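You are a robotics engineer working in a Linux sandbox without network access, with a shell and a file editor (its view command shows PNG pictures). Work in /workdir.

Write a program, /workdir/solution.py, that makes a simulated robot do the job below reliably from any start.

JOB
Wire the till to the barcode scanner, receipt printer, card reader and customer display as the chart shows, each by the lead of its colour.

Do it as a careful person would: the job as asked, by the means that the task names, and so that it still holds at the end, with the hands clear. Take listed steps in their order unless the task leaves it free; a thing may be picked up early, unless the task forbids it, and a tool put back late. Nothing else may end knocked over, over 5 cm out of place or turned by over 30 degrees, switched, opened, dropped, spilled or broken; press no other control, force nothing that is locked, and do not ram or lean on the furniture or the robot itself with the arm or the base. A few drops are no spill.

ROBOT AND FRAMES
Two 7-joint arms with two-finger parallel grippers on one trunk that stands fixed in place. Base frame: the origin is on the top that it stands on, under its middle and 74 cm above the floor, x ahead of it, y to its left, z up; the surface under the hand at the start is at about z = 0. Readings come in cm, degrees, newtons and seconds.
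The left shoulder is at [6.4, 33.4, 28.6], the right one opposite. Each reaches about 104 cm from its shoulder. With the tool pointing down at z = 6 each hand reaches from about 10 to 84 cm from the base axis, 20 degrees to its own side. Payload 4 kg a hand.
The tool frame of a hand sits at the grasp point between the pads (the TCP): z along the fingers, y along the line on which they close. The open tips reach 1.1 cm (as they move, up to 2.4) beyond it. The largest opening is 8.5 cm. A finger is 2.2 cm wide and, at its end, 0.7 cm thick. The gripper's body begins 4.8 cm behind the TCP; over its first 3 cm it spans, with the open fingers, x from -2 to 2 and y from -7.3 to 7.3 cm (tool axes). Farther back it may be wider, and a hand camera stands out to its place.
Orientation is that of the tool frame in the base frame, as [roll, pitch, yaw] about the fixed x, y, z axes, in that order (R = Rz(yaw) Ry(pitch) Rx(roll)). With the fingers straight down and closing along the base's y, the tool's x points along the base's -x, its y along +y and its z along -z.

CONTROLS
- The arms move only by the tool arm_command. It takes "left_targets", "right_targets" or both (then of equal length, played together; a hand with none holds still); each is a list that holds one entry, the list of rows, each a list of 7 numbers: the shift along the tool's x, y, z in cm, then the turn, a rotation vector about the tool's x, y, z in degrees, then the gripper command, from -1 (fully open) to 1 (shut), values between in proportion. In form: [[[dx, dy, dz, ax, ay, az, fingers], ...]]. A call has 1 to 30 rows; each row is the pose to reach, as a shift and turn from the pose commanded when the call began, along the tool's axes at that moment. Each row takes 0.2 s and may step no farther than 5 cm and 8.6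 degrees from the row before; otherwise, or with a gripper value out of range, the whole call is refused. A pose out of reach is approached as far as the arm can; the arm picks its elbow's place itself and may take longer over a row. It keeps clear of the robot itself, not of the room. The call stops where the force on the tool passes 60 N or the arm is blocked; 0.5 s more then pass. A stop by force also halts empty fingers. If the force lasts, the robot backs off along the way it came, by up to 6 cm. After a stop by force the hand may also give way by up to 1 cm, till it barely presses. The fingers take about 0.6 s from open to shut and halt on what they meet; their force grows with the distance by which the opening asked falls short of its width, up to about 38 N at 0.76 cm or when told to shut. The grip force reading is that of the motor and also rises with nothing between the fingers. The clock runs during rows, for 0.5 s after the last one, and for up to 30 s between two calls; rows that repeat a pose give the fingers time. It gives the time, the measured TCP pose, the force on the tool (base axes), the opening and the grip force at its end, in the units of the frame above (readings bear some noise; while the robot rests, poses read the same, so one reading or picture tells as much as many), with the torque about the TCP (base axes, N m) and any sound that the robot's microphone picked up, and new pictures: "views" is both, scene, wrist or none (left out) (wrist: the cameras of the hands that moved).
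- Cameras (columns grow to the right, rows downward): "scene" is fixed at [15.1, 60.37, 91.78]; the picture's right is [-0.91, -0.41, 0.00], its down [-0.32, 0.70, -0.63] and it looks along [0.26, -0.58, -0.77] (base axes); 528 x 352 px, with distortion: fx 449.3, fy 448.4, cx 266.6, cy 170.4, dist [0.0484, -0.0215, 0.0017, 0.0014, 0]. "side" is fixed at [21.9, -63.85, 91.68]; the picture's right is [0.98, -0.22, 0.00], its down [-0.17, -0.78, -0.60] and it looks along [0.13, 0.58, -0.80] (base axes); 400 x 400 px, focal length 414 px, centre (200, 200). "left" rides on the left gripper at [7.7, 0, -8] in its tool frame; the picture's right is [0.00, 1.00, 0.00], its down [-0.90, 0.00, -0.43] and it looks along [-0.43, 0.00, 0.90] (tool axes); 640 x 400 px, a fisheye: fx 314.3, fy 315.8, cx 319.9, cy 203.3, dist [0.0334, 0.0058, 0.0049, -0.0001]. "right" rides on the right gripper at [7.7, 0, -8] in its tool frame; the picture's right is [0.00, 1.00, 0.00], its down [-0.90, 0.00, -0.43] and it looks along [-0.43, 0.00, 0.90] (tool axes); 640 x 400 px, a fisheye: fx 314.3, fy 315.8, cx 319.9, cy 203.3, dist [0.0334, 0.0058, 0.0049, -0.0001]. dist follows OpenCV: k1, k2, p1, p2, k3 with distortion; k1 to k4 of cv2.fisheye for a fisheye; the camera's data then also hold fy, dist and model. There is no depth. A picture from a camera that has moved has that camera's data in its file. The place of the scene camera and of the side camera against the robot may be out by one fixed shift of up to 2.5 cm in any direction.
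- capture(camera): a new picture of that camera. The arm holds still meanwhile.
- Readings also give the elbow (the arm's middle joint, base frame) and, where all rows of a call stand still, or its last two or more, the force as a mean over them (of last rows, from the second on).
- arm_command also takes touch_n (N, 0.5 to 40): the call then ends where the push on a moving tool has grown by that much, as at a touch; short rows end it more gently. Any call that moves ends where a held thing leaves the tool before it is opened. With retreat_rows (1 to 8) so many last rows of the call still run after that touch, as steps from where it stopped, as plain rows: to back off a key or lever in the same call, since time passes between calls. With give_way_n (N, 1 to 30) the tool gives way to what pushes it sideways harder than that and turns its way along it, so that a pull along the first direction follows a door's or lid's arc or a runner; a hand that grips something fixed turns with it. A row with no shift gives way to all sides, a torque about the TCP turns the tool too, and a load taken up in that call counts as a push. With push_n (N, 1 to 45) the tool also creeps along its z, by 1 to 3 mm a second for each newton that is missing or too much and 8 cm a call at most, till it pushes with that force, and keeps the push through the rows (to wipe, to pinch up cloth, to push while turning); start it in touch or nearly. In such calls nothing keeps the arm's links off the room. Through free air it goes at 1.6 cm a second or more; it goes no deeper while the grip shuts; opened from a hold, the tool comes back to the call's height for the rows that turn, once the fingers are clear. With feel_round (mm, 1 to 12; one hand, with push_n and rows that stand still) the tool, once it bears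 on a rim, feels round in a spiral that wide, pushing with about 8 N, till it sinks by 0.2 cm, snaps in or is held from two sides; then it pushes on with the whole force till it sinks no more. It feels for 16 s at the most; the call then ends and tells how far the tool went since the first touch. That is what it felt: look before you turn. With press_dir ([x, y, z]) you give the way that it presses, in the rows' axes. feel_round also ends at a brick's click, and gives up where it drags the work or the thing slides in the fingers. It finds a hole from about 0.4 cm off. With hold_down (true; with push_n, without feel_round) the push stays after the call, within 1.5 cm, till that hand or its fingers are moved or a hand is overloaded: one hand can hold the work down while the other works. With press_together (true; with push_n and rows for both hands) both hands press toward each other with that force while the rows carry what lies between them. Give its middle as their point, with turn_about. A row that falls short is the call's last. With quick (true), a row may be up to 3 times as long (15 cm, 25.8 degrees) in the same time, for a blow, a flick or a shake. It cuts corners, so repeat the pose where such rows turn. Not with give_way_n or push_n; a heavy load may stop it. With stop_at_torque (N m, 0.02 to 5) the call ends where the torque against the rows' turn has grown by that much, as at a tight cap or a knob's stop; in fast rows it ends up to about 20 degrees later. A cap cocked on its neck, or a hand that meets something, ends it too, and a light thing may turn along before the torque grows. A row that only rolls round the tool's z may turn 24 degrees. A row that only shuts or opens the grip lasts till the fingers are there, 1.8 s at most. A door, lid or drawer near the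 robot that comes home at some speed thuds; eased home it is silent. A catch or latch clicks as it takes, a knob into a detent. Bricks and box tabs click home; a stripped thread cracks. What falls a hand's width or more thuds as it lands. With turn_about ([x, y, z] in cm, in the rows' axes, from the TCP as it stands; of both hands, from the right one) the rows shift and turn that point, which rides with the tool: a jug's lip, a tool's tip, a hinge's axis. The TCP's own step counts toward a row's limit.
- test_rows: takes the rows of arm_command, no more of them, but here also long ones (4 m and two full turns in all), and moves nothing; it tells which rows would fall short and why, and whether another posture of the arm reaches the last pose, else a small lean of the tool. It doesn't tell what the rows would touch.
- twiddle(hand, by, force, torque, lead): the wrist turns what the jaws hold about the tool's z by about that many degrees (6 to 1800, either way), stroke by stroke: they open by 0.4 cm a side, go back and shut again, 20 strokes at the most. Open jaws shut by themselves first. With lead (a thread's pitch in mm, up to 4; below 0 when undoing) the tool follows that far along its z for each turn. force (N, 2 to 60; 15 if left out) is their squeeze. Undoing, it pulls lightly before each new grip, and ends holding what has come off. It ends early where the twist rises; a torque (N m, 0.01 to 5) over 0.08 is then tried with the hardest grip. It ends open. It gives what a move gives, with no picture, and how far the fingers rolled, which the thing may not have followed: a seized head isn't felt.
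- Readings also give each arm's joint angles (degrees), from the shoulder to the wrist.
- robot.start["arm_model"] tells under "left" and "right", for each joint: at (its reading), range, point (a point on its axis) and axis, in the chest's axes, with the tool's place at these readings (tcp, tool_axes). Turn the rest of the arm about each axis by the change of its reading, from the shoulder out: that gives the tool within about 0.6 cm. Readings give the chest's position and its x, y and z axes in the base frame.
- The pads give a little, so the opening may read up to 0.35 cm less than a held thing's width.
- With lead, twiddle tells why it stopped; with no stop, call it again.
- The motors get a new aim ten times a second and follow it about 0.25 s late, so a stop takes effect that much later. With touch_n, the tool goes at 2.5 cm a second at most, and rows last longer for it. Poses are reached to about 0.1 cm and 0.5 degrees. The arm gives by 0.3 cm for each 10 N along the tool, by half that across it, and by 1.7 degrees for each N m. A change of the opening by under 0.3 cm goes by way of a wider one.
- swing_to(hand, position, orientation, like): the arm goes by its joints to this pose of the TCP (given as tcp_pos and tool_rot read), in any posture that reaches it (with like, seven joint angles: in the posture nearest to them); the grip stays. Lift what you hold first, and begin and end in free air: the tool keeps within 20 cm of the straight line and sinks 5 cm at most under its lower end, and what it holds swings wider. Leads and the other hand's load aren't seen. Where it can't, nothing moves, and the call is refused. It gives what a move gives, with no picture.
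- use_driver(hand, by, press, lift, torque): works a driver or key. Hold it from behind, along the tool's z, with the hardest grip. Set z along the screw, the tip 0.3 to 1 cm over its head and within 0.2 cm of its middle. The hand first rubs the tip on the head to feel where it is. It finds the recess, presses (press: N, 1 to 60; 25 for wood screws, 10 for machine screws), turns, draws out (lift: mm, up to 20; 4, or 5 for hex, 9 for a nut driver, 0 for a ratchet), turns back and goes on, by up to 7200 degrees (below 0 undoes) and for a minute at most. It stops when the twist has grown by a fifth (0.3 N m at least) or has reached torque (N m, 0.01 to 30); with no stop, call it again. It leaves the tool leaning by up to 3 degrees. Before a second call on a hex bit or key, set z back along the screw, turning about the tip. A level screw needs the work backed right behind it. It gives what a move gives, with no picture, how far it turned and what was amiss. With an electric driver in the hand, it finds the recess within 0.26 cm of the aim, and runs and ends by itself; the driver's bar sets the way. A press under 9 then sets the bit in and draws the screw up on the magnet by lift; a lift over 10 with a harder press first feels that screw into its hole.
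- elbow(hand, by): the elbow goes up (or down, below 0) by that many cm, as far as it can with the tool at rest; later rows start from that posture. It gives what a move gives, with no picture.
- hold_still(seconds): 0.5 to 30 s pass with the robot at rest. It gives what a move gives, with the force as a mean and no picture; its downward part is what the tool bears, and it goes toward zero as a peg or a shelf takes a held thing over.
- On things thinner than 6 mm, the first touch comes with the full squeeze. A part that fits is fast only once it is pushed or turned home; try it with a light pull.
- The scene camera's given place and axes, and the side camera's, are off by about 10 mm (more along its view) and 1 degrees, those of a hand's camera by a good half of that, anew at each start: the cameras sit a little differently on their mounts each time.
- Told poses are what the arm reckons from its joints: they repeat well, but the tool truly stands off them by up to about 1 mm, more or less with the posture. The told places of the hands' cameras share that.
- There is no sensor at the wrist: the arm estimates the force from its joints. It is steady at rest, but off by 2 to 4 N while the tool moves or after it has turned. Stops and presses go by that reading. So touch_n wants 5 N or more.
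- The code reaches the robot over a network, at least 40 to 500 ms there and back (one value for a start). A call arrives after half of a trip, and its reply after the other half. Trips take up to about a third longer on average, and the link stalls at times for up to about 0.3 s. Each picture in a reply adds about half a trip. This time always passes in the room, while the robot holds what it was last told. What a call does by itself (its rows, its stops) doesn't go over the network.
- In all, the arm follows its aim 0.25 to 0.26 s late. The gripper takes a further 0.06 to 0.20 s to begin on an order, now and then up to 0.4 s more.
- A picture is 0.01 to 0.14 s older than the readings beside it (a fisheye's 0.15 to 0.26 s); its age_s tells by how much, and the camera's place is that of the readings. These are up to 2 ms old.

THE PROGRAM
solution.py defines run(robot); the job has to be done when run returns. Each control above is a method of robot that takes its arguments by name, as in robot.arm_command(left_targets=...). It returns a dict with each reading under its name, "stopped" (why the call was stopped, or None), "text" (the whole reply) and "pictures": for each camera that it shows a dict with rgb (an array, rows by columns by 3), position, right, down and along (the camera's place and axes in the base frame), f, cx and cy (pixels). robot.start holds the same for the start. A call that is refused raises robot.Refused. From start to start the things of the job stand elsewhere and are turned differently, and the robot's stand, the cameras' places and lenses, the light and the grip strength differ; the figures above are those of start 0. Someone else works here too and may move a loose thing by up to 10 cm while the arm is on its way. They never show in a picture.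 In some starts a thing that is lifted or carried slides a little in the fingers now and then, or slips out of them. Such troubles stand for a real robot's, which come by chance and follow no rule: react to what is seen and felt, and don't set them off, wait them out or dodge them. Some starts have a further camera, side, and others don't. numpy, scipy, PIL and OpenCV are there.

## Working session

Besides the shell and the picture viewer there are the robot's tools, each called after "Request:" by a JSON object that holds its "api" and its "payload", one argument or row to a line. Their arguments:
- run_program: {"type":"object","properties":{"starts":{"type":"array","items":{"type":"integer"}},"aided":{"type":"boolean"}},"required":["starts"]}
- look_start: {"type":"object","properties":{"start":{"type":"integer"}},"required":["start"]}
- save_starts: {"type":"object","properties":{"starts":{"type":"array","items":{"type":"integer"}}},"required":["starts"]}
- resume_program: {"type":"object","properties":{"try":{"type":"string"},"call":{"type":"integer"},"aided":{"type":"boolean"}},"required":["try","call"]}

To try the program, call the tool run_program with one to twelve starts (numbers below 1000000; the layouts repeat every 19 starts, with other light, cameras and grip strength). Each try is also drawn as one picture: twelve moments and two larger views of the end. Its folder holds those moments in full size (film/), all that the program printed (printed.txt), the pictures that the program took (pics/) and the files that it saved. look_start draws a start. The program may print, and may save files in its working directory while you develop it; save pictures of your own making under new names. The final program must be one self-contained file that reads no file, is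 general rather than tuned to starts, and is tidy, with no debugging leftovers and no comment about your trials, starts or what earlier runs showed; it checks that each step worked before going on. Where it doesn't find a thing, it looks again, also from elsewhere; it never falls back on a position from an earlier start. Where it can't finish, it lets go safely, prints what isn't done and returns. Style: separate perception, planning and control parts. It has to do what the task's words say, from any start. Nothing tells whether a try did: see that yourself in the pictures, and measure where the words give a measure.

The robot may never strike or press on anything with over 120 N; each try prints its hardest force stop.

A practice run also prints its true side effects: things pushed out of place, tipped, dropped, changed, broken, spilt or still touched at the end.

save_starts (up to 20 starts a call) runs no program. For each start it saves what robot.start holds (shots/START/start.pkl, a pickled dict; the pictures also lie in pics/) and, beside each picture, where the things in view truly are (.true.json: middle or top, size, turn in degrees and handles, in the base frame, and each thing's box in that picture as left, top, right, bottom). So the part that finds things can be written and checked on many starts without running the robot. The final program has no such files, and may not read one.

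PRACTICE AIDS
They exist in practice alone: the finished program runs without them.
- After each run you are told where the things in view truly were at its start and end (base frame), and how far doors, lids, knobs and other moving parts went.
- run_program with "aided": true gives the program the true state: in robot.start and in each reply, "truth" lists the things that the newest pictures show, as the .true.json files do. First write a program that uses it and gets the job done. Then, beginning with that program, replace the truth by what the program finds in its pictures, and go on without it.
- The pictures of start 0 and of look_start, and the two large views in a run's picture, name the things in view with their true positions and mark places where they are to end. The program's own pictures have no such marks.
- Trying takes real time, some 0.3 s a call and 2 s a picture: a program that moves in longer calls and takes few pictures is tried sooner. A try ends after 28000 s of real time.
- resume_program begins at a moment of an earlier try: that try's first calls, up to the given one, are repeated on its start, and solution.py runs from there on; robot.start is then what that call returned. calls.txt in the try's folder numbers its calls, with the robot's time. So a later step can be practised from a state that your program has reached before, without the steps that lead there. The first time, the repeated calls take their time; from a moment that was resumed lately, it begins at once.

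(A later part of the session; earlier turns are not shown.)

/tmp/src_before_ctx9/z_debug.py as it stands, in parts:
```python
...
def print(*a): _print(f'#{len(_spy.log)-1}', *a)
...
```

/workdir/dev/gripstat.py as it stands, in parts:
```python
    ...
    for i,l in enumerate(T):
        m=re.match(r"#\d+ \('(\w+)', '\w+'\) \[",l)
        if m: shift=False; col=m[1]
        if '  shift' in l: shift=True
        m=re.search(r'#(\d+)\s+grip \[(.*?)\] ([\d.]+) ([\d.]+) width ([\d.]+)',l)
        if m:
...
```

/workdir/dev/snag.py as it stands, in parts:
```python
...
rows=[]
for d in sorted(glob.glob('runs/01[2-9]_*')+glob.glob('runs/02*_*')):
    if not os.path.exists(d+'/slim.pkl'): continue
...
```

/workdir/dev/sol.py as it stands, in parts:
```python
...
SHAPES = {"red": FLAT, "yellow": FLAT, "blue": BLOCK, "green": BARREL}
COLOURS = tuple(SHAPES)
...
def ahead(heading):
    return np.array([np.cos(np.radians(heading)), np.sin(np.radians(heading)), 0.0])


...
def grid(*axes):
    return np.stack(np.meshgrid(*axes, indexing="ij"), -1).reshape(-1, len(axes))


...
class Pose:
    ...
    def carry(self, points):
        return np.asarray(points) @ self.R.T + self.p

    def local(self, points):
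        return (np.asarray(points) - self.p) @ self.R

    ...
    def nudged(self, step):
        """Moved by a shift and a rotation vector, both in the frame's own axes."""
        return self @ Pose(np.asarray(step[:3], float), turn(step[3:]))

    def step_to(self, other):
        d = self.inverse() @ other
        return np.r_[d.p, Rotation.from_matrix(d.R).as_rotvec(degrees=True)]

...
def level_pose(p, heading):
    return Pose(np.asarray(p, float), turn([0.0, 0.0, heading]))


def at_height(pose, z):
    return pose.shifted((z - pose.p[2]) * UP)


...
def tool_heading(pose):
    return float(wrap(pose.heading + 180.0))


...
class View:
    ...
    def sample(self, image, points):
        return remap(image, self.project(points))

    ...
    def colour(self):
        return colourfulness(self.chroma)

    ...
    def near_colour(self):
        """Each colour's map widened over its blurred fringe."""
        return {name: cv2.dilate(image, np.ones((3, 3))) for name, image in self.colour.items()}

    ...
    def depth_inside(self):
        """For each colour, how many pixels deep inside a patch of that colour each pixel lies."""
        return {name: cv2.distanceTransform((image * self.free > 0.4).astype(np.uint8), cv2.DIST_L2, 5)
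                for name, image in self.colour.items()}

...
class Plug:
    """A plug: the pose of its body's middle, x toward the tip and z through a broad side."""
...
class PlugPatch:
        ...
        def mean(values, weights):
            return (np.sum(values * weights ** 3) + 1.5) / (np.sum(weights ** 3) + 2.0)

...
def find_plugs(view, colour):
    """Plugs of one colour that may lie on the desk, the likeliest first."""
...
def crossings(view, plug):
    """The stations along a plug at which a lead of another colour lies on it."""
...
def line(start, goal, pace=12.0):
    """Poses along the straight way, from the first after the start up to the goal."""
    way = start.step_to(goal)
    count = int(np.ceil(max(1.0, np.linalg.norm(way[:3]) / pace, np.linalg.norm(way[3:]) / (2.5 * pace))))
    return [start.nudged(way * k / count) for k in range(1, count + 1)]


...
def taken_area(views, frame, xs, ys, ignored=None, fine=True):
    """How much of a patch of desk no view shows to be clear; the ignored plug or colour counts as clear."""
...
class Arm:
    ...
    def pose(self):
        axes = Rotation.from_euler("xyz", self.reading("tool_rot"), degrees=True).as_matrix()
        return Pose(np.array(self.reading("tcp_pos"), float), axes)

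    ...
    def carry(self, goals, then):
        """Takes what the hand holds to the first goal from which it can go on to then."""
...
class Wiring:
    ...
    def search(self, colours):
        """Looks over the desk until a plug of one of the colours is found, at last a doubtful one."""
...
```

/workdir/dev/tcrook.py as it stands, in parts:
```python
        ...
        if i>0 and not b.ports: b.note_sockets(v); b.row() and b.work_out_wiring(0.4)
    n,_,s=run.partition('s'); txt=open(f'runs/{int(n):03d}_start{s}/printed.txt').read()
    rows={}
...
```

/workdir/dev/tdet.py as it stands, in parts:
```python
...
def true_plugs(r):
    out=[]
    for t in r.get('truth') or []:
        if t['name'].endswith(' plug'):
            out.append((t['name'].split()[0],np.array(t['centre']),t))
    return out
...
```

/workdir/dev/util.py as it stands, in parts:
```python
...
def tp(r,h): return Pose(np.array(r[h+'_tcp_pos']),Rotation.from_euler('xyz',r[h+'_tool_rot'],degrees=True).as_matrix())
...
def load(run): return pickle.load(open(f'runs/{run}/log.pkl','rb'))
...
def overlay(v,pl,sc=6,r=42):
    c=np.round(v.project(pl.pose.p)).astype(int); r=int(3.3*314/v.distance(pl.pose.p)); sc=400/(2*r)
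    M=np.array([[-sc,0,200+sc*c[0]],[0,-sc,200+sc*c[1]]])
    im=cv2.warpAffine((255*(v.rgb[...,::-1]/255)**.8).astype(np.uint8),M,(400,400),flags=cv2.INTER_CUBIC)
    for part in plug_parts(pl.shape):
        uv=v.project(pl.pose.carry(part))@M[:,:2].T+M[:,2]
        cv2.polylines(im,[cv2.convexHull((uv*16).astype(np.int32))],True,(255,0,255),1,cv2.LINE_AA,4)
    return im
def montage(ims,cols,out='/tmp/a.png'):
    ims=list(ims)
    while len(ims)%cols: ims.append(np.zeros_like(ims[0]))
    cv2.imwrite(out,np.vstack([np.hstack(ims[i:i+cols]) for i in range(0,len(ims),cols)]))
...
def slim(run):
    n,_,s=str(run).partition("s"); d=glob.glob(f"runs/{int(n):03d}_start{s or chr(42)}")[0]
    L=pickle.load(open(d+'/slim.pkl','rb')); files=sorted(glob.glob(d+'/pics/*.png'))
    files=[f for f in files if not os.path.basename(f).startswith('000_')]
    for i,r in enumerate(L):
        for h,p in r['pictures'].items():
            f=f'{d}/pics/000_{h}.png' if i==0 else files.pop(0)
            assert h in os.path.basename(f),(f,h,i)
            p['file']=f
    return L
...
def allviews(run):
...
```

View /tmp/a.png

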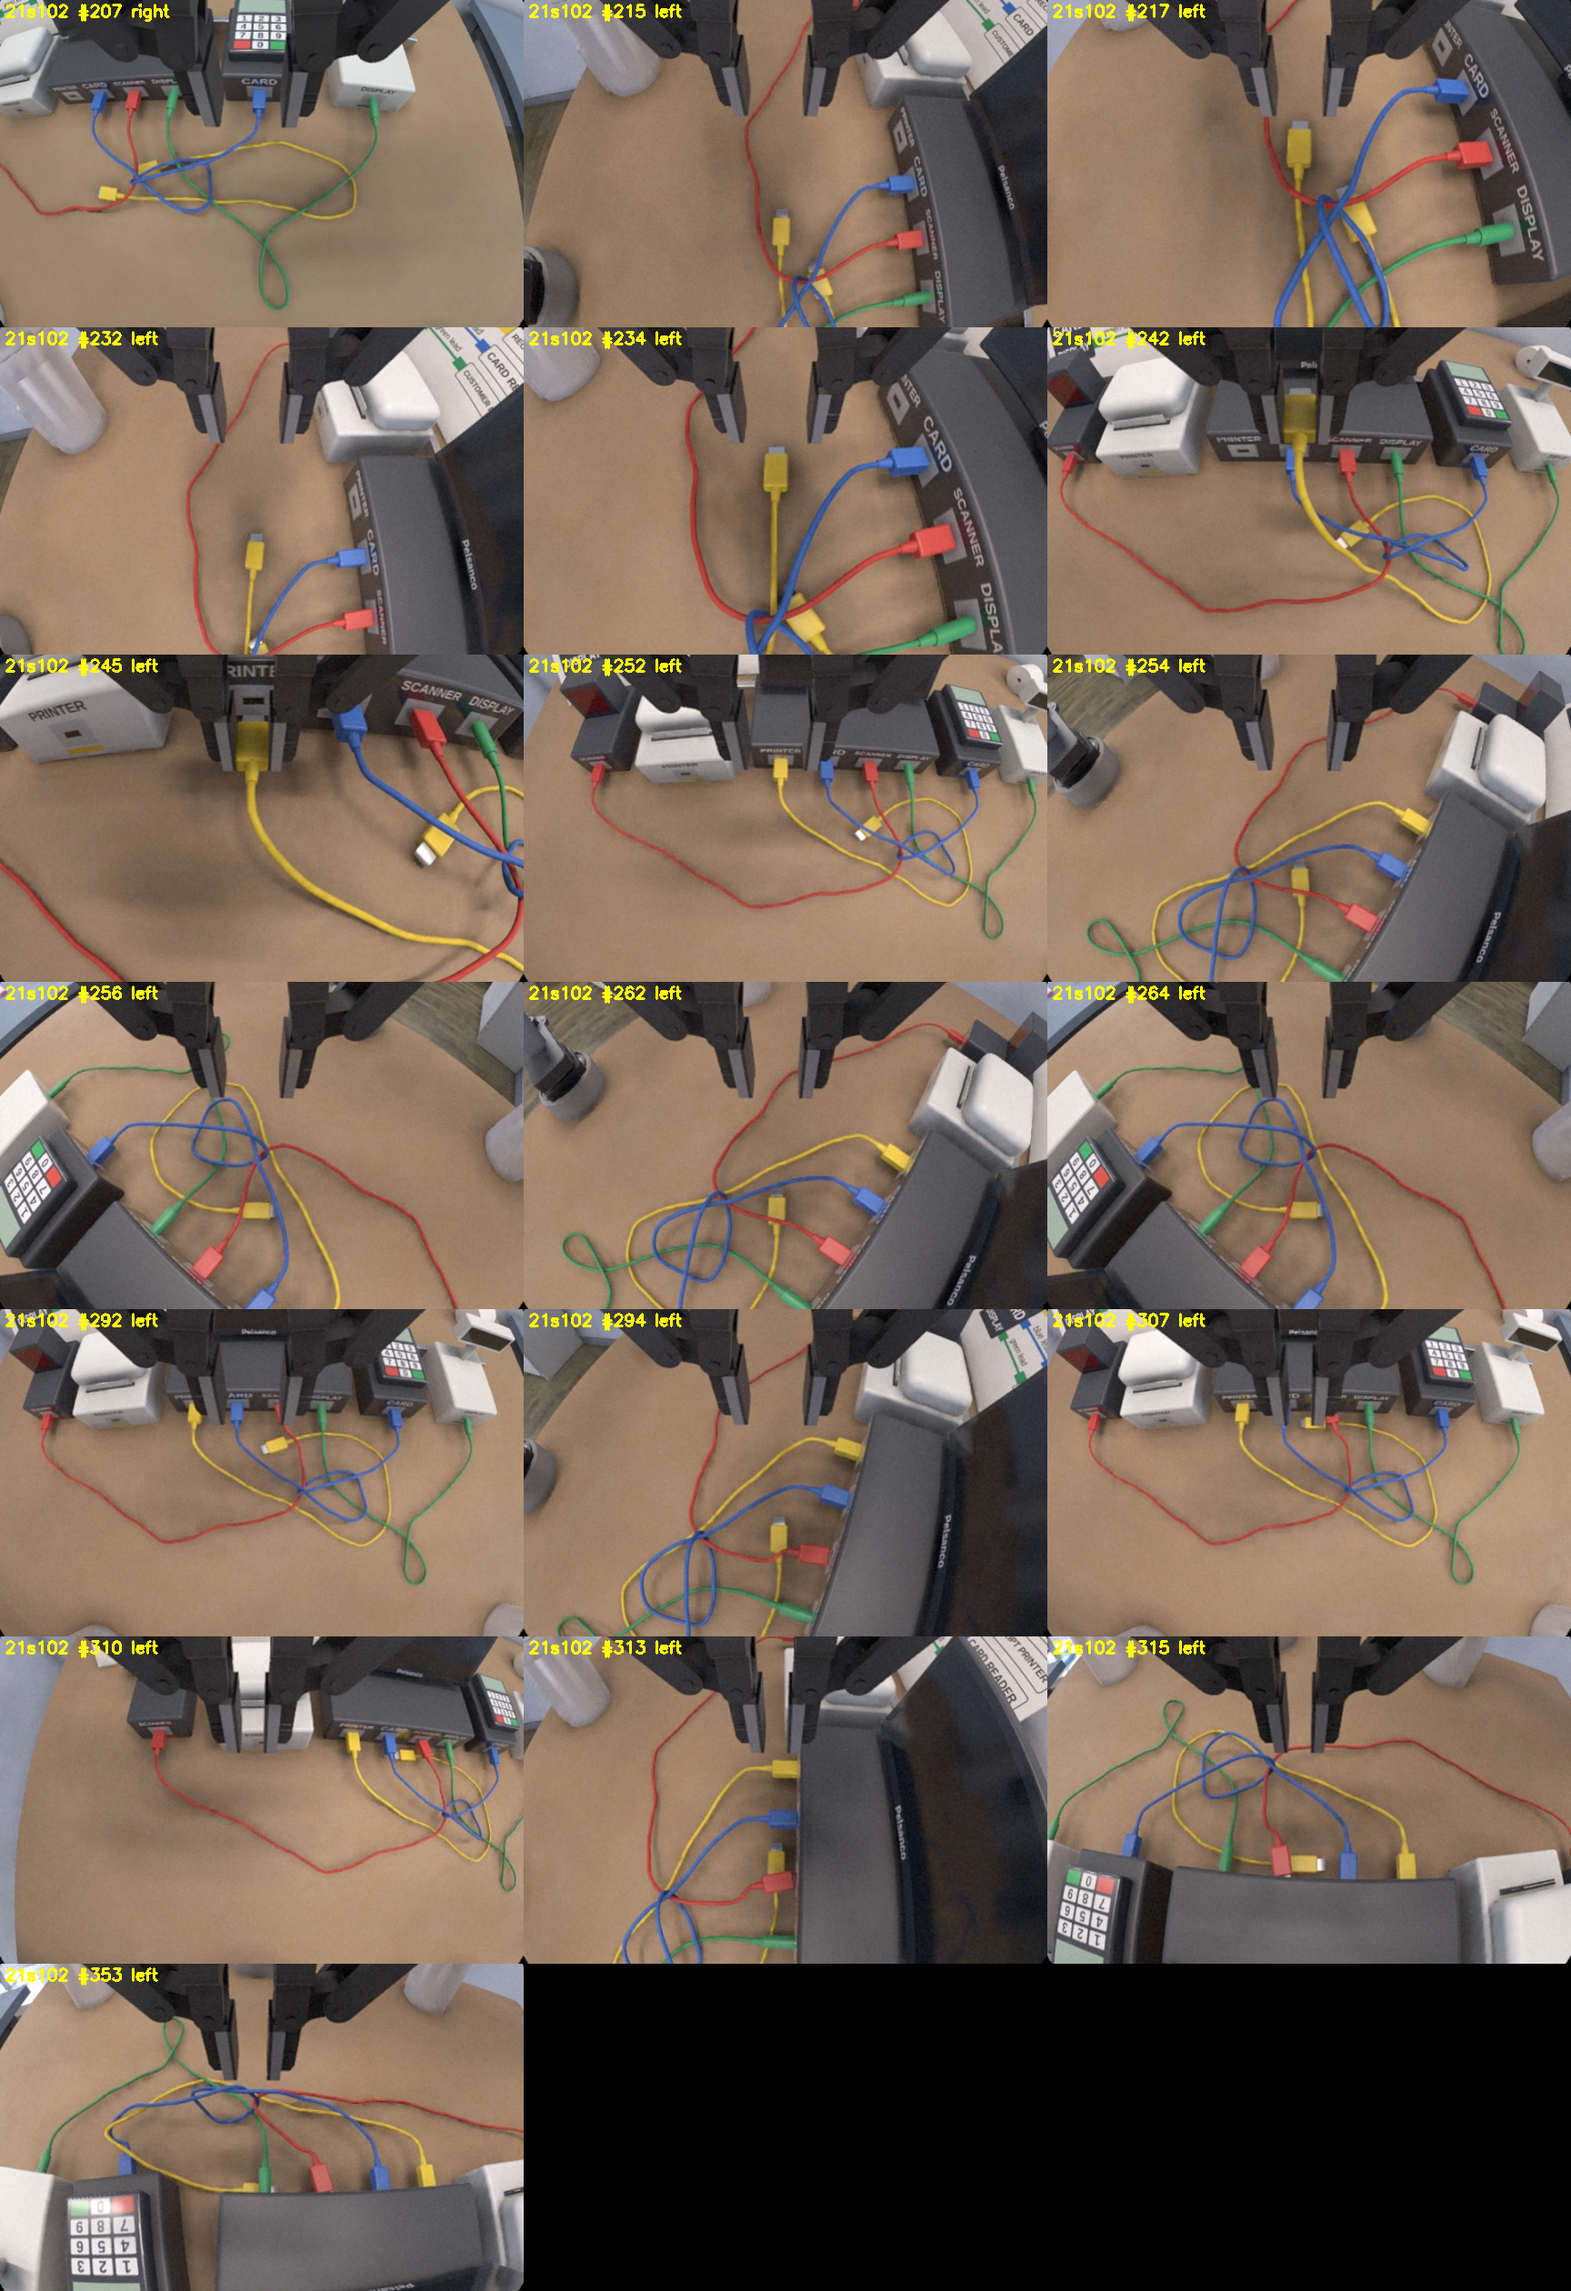

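```bash
cd /workdir && cat dev/tdet.py | head -14; ls shots | sort -n | tr '\n' ' '; cat > dev/lay.py <<'EOF'
from util import *
from tdet import true_plugs
import re
# initial plug places in the till's frame, the order of work and the shifts per colour
seen={}
for d in sorted(glob.glob('runs/01[25]_*')+glob.glob('runs/02*_*')):
    if not os.path.exists(d+'/slim.pkl'): continue
    s=int(d.split('start')[1]); T=open(d+'/printed.txt').read()
    ports={(m[1],m[2]):(np.array(m[3].split(),float),float(m[4])) for m in re.finditer(r"#\d+ \('(\w+)', '(\w+)'\) \[([^\]]*)\] (-?[\d.]+) 0\.\d+\n",T)}
    if len(ports)<8: continue
    order=[]; trouble=Counter(); col=None
    for l in T.splitlines():
        m=re.match(r"#\d+ \('(\w+)', '(\w+)'\) \[.*\] -?\d+ [\d.]+ (\(|None)",l)
        if m: col=m[1]
        if 'snap' in l and 'push' in l and col not in order: order.append(col)
        if re.search(r'  (shift|rake) ',l): trouble[col]+=1
        if ' pop' in l: trouble[col]+=100
    L=pickle.load(open(d+'/slim.pkl','rb'))
    P=[(c,p,t) for c,p,t in true_plugs(L[0])]
    seen.setdefault(s%19,[]).append((s,d[5:8],ports,P,order,trouble))
pickle.dump(seen,open('/tmp/lay.pkl','wb'))
BGR={'red':(0,0,255),'yellow':(0,200,230),'green':(0,160,0),'blue':(255,80,0)}
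ims=[]
for k in sorted(seen):
    s,_,ports,P,_,_=max(seen[k],key=lambda e:len(e[3]))
    F=level_pose(np.mean([ports[c,'till'][0] for c in COLOURS],axis=0),ports['red','till'][1])
    im=np.full((270,450,3),255,np.uint8); uv=lambda p:tuple(int(round(a)) for a in (225-5*F.local(p)[1],25-5*F.local(p)[0]))
    for x in range(0,50,10): cv2.line(im,(0,25+5*x),(450,25+5*x),(225,225,225))
    for (c,e),(p,h) in ports.items(): cv2.line(im,uv(p),uv(p-3*ahead(h)),BGR[c],5)
    for c,p,t in P:
        cv2.circle(im,uv(p),5,BGR[c],-1)
    cv2.putText(im,f'L{k}',(3,14),0,0.5,(0,0,0),1)
    for j,(s,b,_,_,order,tr) in enumerate(seen[k]):
        cv2.putText(im,f'{b} s{s} '+' '.join(f'{c[0]}{tr[c]}' for c in order),(3,265-13*j),0,0.42,(0,0,0),1)
    cv2.rectangle(im,(0,0),(449,269),(0,0,0)); ims.append(im)
montage(ims,4)
EOF
python dev/lay.py
```

```text
from util import *
# detection statistics against truth: tdet.py run...
def true_plugs(r):
    out=[]
    for t in r.get('truth') or []:
        if t['name'].endswith(' plug'):
            out.append((t['name'].split()[0],np.array(t['centre']),t))
    return out
if __name__=='__main__':
  ims=[]
  for run in sys.argv[1:]:
    L,V=allviews(run)
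    for i,v in V.items():
        if i==0: continue
0 1 2 3 4 5 6 7 8 9 10 11 12 13 14 15 16 17 18 
```

View /tmp/a.png

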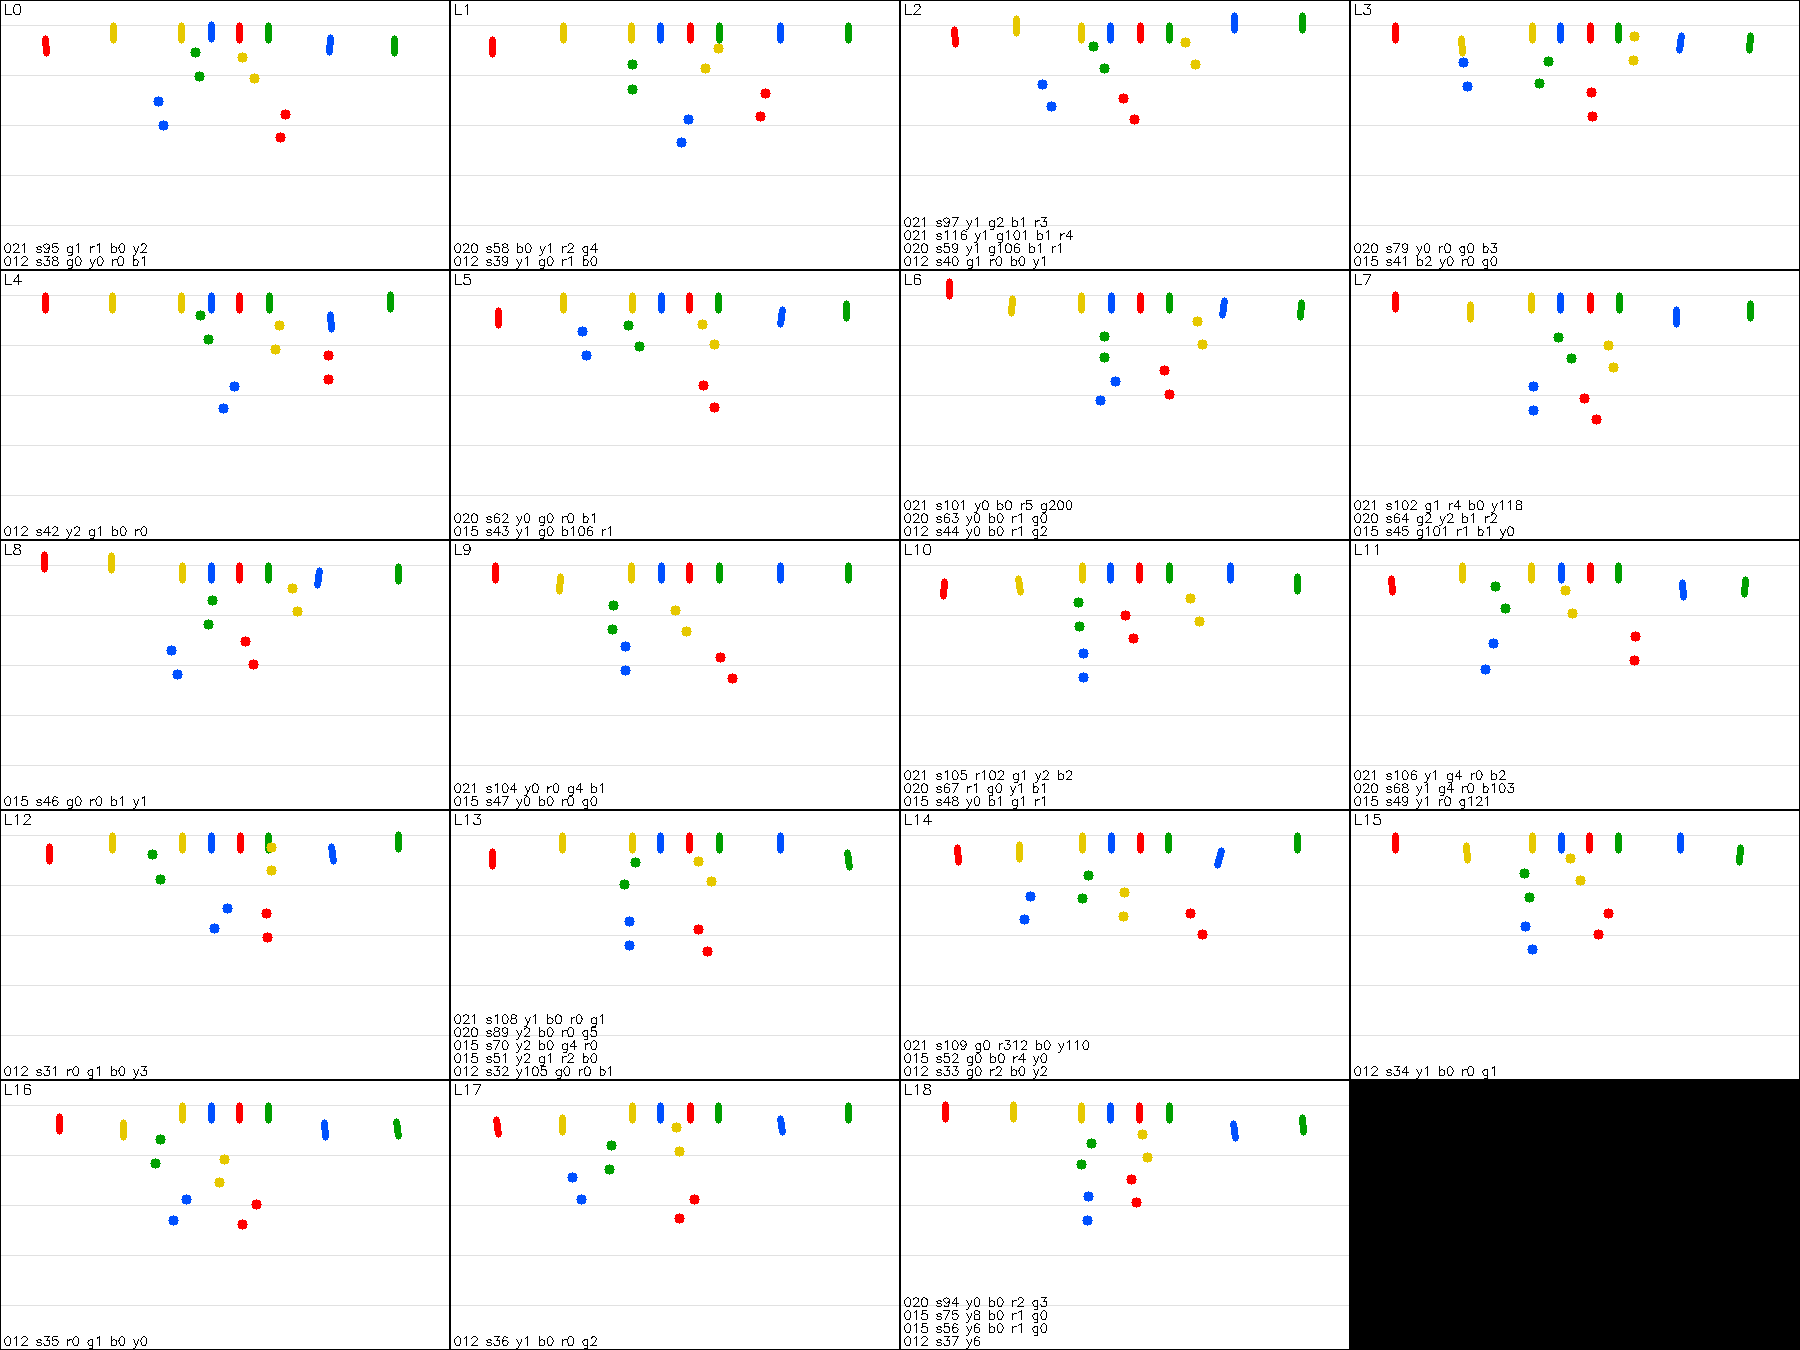

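```bash
cd /workdir && cat > dev/trap.py <<'EOF'
from util import *
import re
out=[]
for d in sorted(glob.glob('runs/01[25]_*')+glob.glob('runs/02*_*')):
    if not os.path.exists(d+'/slim.pkl') or d.endswith('015_start49'): continue
    run=d[5:8].lstrip('0')+'s'+d.split('start')[1]
    T=open(d+'/printed.txt').read().splitlines(); cases=[]; shift=False
    for j,l in enumerate(T):
        m=re.match(r"#\d+ \('(\w+)', '\w+'\) \[",l)
        if m: shift=False; col=m[1]
        if '  shift' in l: shift=True
        m=re.search(r'#(\d+)\s+grip \[(.*?)\] ([\d.]+) ([\d.]+) width ([\d.]+)',l)
        if m and not shift and abs(float(m[5])-SHAPES[col].width)<0.14: cases.append((int(m[1]),col,float(m[2].split()[0]),float(m[3]),float(m[4])))
    L,V=allviews(run); ids=sorted(V)
    for i,col,st,op,cr in cases:
        b=[k for k in ids if k<i][-2:]; a=[k for k in ids if k>i][:1]
        if not a: continue
        vs=[V[k] for k in b]; va=V[a[0]]; h=vs[1].hand
        if va.hand!=h or vs[1].tool.p[2]>9.5: continue
        tool=tp(L[i],h); fr=level_pose(tool.p*(1,1,0),tool_heading(tool)); sh=SHAPES[col]
        pl=Plug(col,at_height(fr.nudged([-st,0,0,0,0,0]),sh.height/2))
        half,xs=op/2,(-1.3,1.31); inner=min(sh.width/2+0.25,half-0.1)
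        under=sum(taken_area(vs,fr,xs,sorted(s*np.array((half-0.05,half+0.9)))) for s in(-1,1))
        inside=sum(taken_area(vs,fr,xs,sorted(s*np.array((inner,half))),pl) for s in(-1,1))
        # foreign colour on or just beside the plug, within the pads
        pts=fr.carry(grid(np.arange(-1.3,1.31,0.2),np.arange(-inner,inner+.01,0.12),np.arange(0.5,2.6,0.3)))
        f=np.min([np.max([v.sample(v.near_colour[c],pts) for c in COLOURS if c!=col],axis=0) for v in vs],axis=0)>0.5
        top=f.reshape(-1,7).any(axis=1).sum()*0.024
        # carried: thick foreign colour between the pads afterwards
        q=va.tool.carry(grid(np.arange(-1,1.6,0.1),np.arange(-sh.width/2,sh.width/2,0.1),np.arange(-1.5,2.0,0.2)))
        car=max(va.sample(va.depth_inside[c],q).max() for c in COLOURS if c!=col)
        out.append((run,i,col,cr,round(under,2),round(inside,2),round(top,2),round(float(car),1),L[b[1]]['pictures'][h]['file'],L[a[0]]['pictures'][h]['file']))
pickle.dump(out,open('/tmp/trap.pkl','wb'))
sel=sorted([o for o in out if o[3]>0.2 or o[6]>0.1],key=lambda o:-(o[5]+o[6]))
print(len(out),len(sel)); ims=[]
for o in sel[:48]:
    pr=[(255*(cv2.imread(f)[::-1,::-1][y:y+230,245:395]/255)**.7).astype(np.uint8) for f,y in zip(o[-2:],(110,40))]
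    im=np.hstack(pr); cv2.putText(im,f'{o[0]}#{o[1]} u{o[4]} i{o[5]} t{o[6]}',(2,224),0,0.48,(0,255,255),1); cv2.rectangle(im,(0,0),(299,229),(255,255,255)); ims.append(im)
montage(ims,6)
EOF
timeout 570 python dev/trap.py
```

```text
360 46
```

View /tmp/a.png

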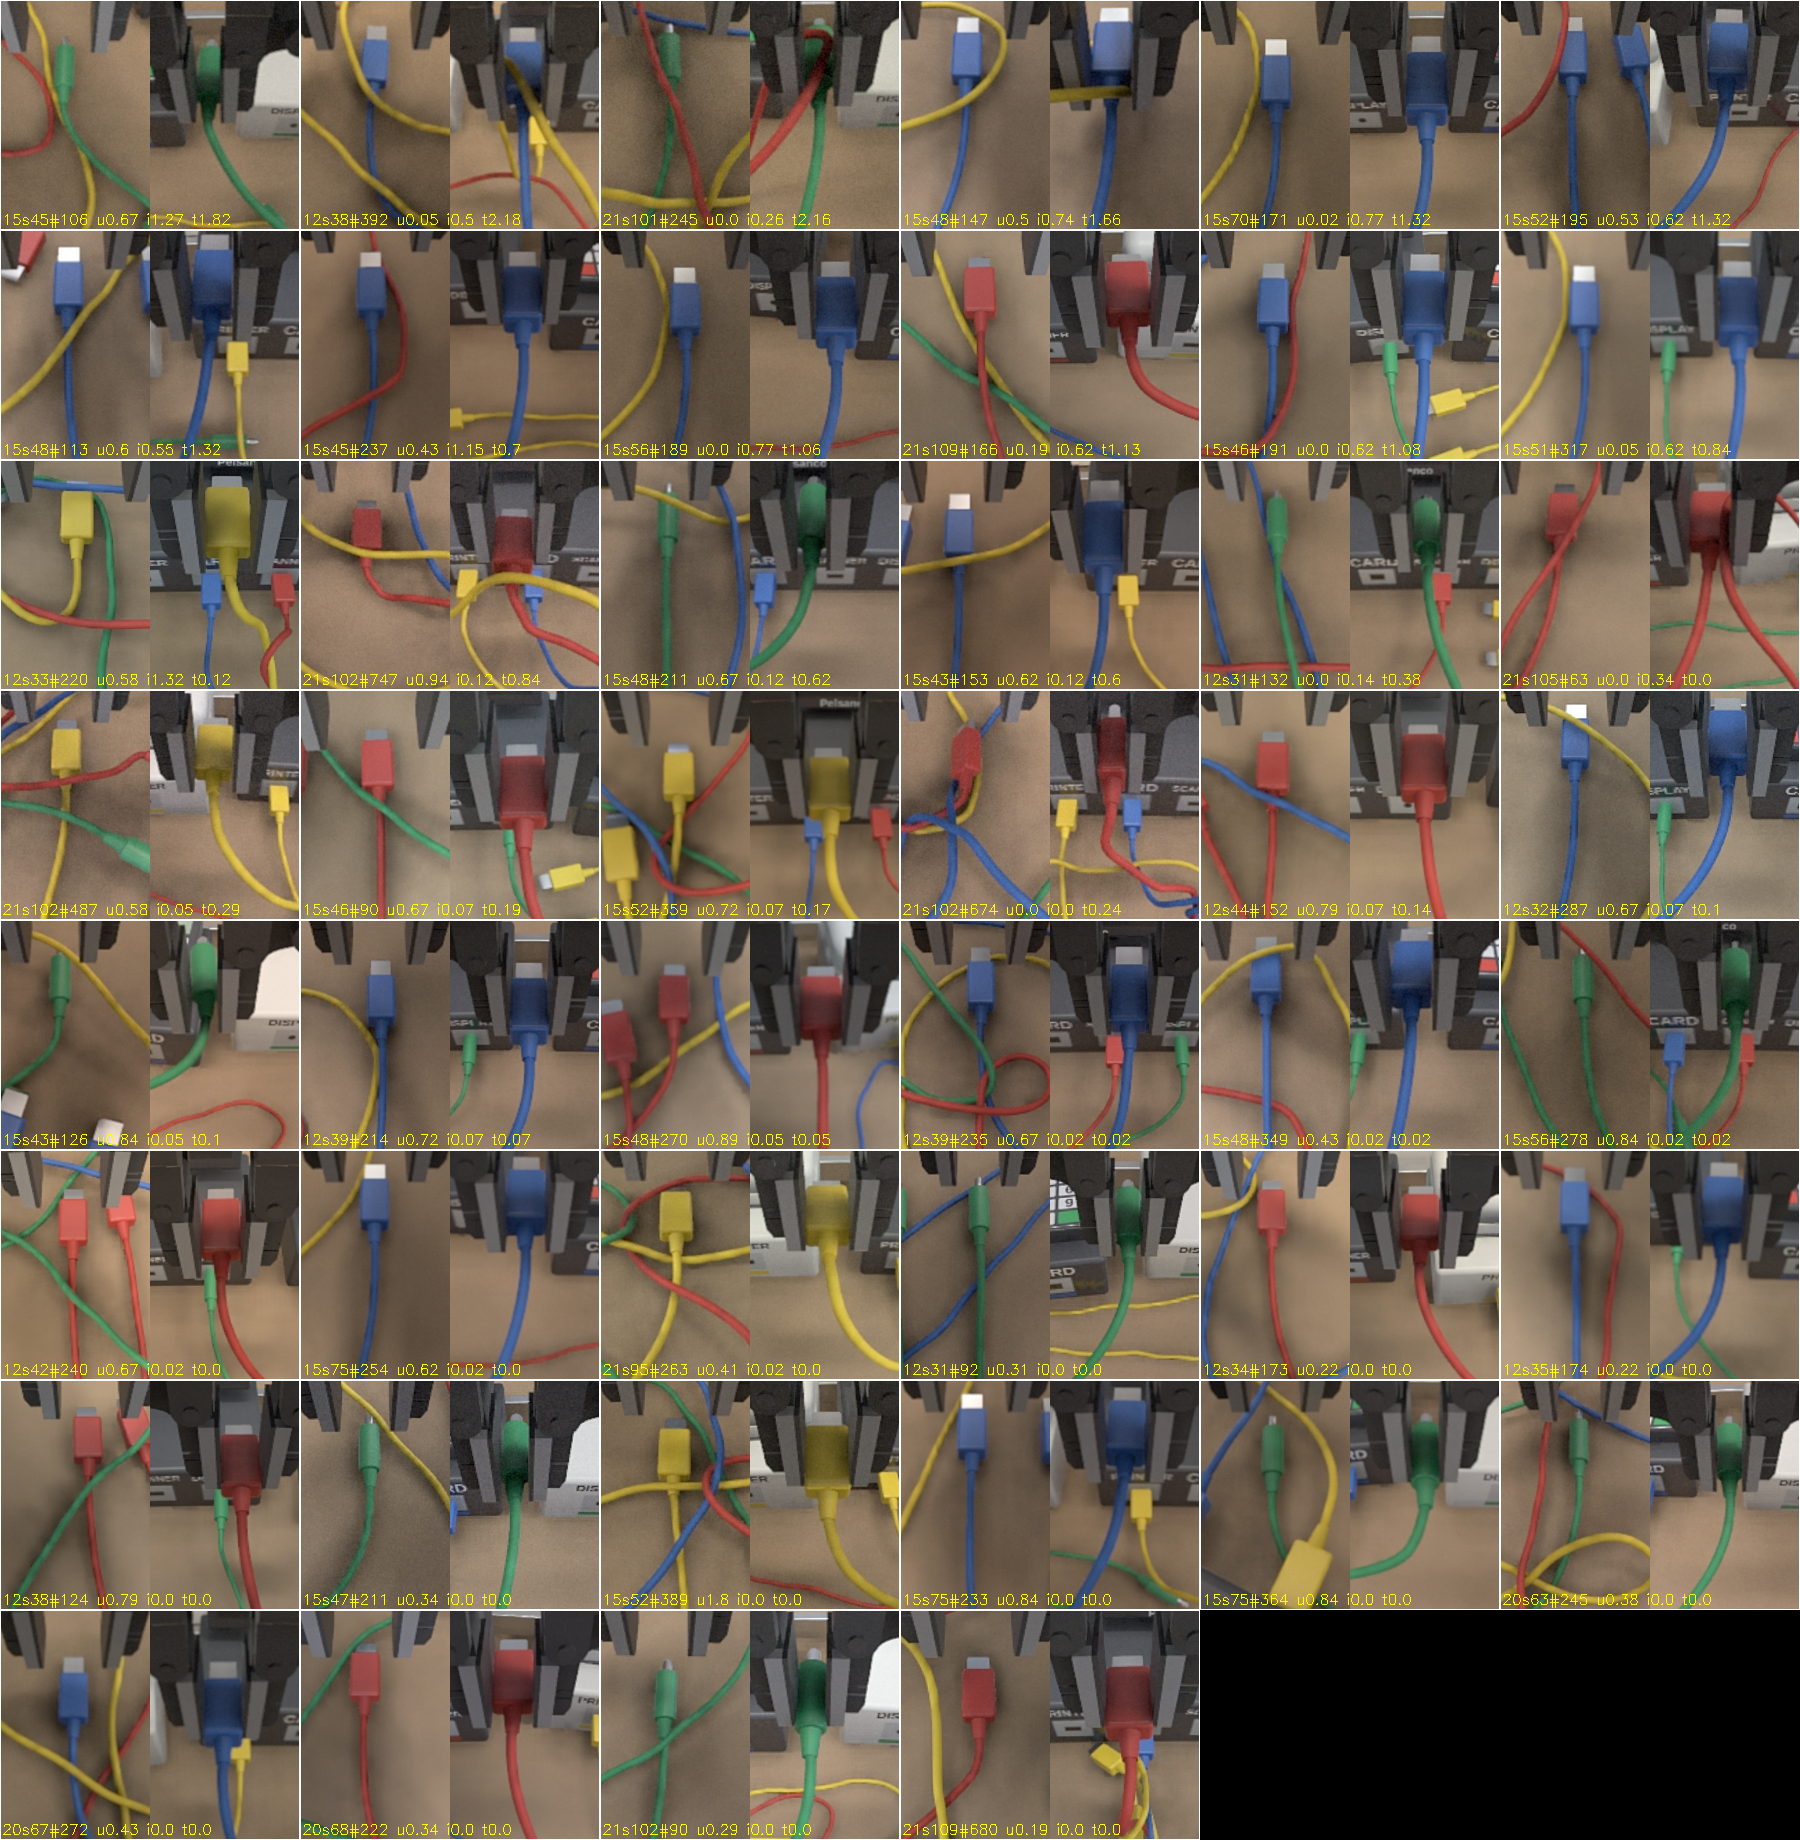

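```bash
cd /workdir && cat > dev/trap2.py <<'EOF'
from util import *
out=pickle.load(open('/tmp/trap.pkl','rb')); import re
cur=None; res=[]
for o in out:
    run,i,col=o[:3]
    if run!=cur: L,V=allviews(run); ids=sorted(V); cur=run; T=open(glob.glob(f"runs/{int(run.split('s')[0]):03d}_start{run.split('s')[1]}")[0]+'/printed.txt').read()
    m=re.search(rf'#{i}\s+grip \[(.*?)\] ([\d.]+)',T); st,op=float(m[1].split()[0]),float(m[2])
    vs=[V[k] for k in [k for k in ids if k<i][-2:]]; h=vs[1].hand
    tool=tp(L[i],h); fr=level_pose(tool.p*(1,1,0),tool_heading(tool)); sh=SHAPES[col]
    pl=Plug(col,at_height(fr.nudged([-st,0,0,0,0,0]),sh.height/2))
    half,xs=op/2,(-1.3,1.31); inner=min(sh.width/2+0.25,half-0.1)
    foreign=sum(taken_area(vs,fr,xs,sorted(s*np.array((inner,half))),col) for s in(-1,1))
    near=[min([abs(x-st) for x in crossings(v,pl)]+[9]) for v in vs]
    res.append((run,i,col,o[3],round(o[5]-foreign,2),np.round(near,2)))
print('own',[(r[0],r[1],float(r[4])) for r in sorted(res,key=lambda r:-r[4])[:12]])
for r in res:
    if min(r[5])<2.0: print(r)
EOF
timeout 570 python dev/trap2.py
```

```text
own [('15s45', 65, 0.96), ('21s105', 63, 0.34), ('21s106', 360, 0.02), ('21s95', 263, 0.02), ('12s31', 42, 0.0), ('12s31', 69, 0.0), ('12s31', 92, 0.0), ('12s31', 132, -0.0), ('12s31', 158, 0.0), ('12s31', 179, 0.0), ('12s31', 227, 0.0), ('12s31', 271, 0.0)]
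('12s38', 145, 'red', 0.0, np.float64(0.0), array([1.8, 2.5]))
('15s43', 126, 'green', 1.01, np.float64(-0.02), array([1.8, 2.7]))
('15s48', 211, 'green', 0.82, np.float64(0.0), array([1.3, 1.8]))
('15s52', 195, 'blue', 1.08, np.float64(-0.1), array([1.6, 1.7]))
('21s101', 245, 'green', 0.34, np.float64(-0.0), array([0., 0.]))
```

```bash
cd /workdir && cat > dev/trap3.py <<'EOF'
from util import *
import re
ims=[]
for run,i,col in (('12s38',392,'blue'),('15s48',147,'blue'),('21s101',245,'green'),('15s43',153,'blue'),('21s102',747,'red')):
    L,V=allviews(run); ids=sorted(V); T=open(glob.glob(f"runs/{int(run.split('s')[0]):03d}_start{run.split('s')[1]}")[0]+'/printed.txt').read()
    m=re.search(rf'#{i}\s+grip \[(.*?)\] ([\d.]+)',T); st,op=float(m[1].split()[0]),float(m[2])
    vs=[V[k] for k in [k for k in ids if k<i][-2:]]; h=vs[1].hand
    tool=tp(L[i],h); fr=level_pose(tool.p*(1,1,0),tool_heading(tool)); sh=SHAPES[col]
    pl=Plug(col,at_height(fr.nudged([-st,0,0,0,0,0]),sh.height/2))
    xs=np.arange(-2.6,2.4,0.2)
    for v in vs:
        top=pl.pose.carry(grid(xs,np.array([-0.3,0,0.3])*sh.width,[sh.height/2]))
        o=np.max([v.sample(v.colour[c],top) for c in COLOURS if c!=col],axis=0).reshape(len(xs),-1).max(axis=1)
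        own=v.sample(v.colour[col],top).reshape(len(xs),-1).min(axis=1)
        print(run,st,' '.join(f'{a:.1f}' for a in o)); ims.append(overlay(v,pl))
    p=max(find_plugs(vs[0],col),key=lambda p:-np.linalg.norm(p.pose.p-pl.pose.p)); print(pl.pose.step_to(p.pose).round(2),crossings(vs[0],p).round(1))
montage(ims,4)
EOF
timeout 570 python dev/trap3.py; grep -n "'green'" runs/021_start101/printed.txt | head -20 | cut -c1-120
```

```text
12s38 -1.3 0.9 1.1 1.0 1.3 1.4 1.0 0.0 0.0 0.0 0.0 0.0 0.0 0.0 0.0 0.0 0.0 0.0 0.0 0.0 0.0 0.0 0.0 0.0 0.0 0.0
12s38 -1.3 1.1 1.5 1.2 1.5 1.5 1.5 0.3 0.0 0.0 0.0 0.0 0.0 0.0 0.0 0.0 0.0 0.0 0.0 0.0 0.0 0.0 0.0 0.0 0.0 0.0
[-0.11 -0.01 -0.    0.    0.   -1.11] []
15s48 -1.3 1.4 1.4 1.5 1.1 0.3 0.0 0.0 0.0 0.0 0.0 0.0 0.0 0.0 0.0 0.0 0.0 0.0 0.0 0.0 0.0 0.0 0.0 0.0 0.0 0.0
15s48 -1.3 1.4 1.5 1.5 1.5 0.0 0.0 0.0 0.0 0.0 0.0 0.0 0.0 0.0 0.0 0.0 0.0 0.0 0.0 0.0 0.0 0.0 0.0 0.0 0.0 0.0
[ 0.09 -0.05 -0.    0.    0.    0.39] [2.6]
21s101 -1.3 1.3 1.1 1.0 1.4 1.5 1.5 1.0 0.4 0.1 0.0 0.0 0.0 0.0 0.0 0.0 0.0 0.0 0.0 0.0 0.0 0.0 0.0 0.0 0.0 0.8
21s101 -1.3 1.5 1.5 1.1 1.5 1.5 1.5 1.2 0.5 0.0 0.0 0.0 0.0 0.0 0.0 0.0 0.0 0.0 0.0 0.0 0.0 0.0 0.0 0.2 1.5 1.4
[-0.02 -0.04  0.    0.    0.   -0.69] [2.2 2.3]
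15s43 -0.1 0.0 0.0 0.0 1.2 1.5 1.4 0.4 0.0 0.0 0.0 0.0 0.0 0.0 0.0 0.0 0.0 0.0 0.0 0.0 0.0 0.0 0.0 0.0 0.0 0.0
15s43 -0.1 0.0 0.0 0.0 1.4 1.5 1.5 0.5 0.0 0.0 0.0 0.0 0.0 0.0 0.0 0.0 0.0 0.0 0.0 0.0 0.0 0.0 0.0 0.0 0.0 0.0
[ 0.05  0.05 -0.    0.    0.   -0.13] []
21s102 -0.1 0.0 0.0 0.1 1.1 1.4 1.5 1.1 0.0 0.0 0.0 0.0 0.0 0.0 0.0 0.0 0.0 0.0 0.0 0.0 0.0 0.0 0.0 0.0 0.0 0.0
21s102 -0.1 0.0 0.0 0.0 1.4 1.5 1.5 1.5 0.0 0.0 0.0 0.0 0.0 0.0 0.0 0.0 0.0 0.0 0.0 0.0 0.0 0.0 0.0 0.0 0.0 0.0
[-0.03 -0.05  0.    0.    0.   -0.42] []
13:#35 ('green', 'till') [37.69  7.68  2.79] -43.7 0.05
14:#35 ('green', 'device') [ 18.45 -10.63   2.8 ] -47.0 0.09
67:#210 ('green', 'till') [40.5 22.6  0.6] -137 0.92 ('right', 5.0)
74:#237   check ('green', 'till') [-0.21  0.03  0.74]
75:#237 ('green', 'device') [36.7 26.1  0.6] -111 0.93 ('right', 5.1)
85:#262   check ('green', 'device') [-0.17  0.01  0.48]
86:#264   check ('green', 'device') [0.01 0.03 0.45]
90:#267   check ('green', 'till') [ 0.03 -0.02  1.43]
137:#458   check ('green', 'device') [ 0.17 -0.1   0.31]
140:#460   check ('green', 'till') [ 0.11 -0.15  1.05]
145:#466   press ('green', 'device') 0.16634778722125887 left
147:#479   check ('green', 'device') [-0.01 -0.11  0.31]
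148:#481   check ('green', 'device') [ 0.02  0.03 -0.21]
151:#484   check ('green', 'till') [ 0.12 -0.15  1.17]
```

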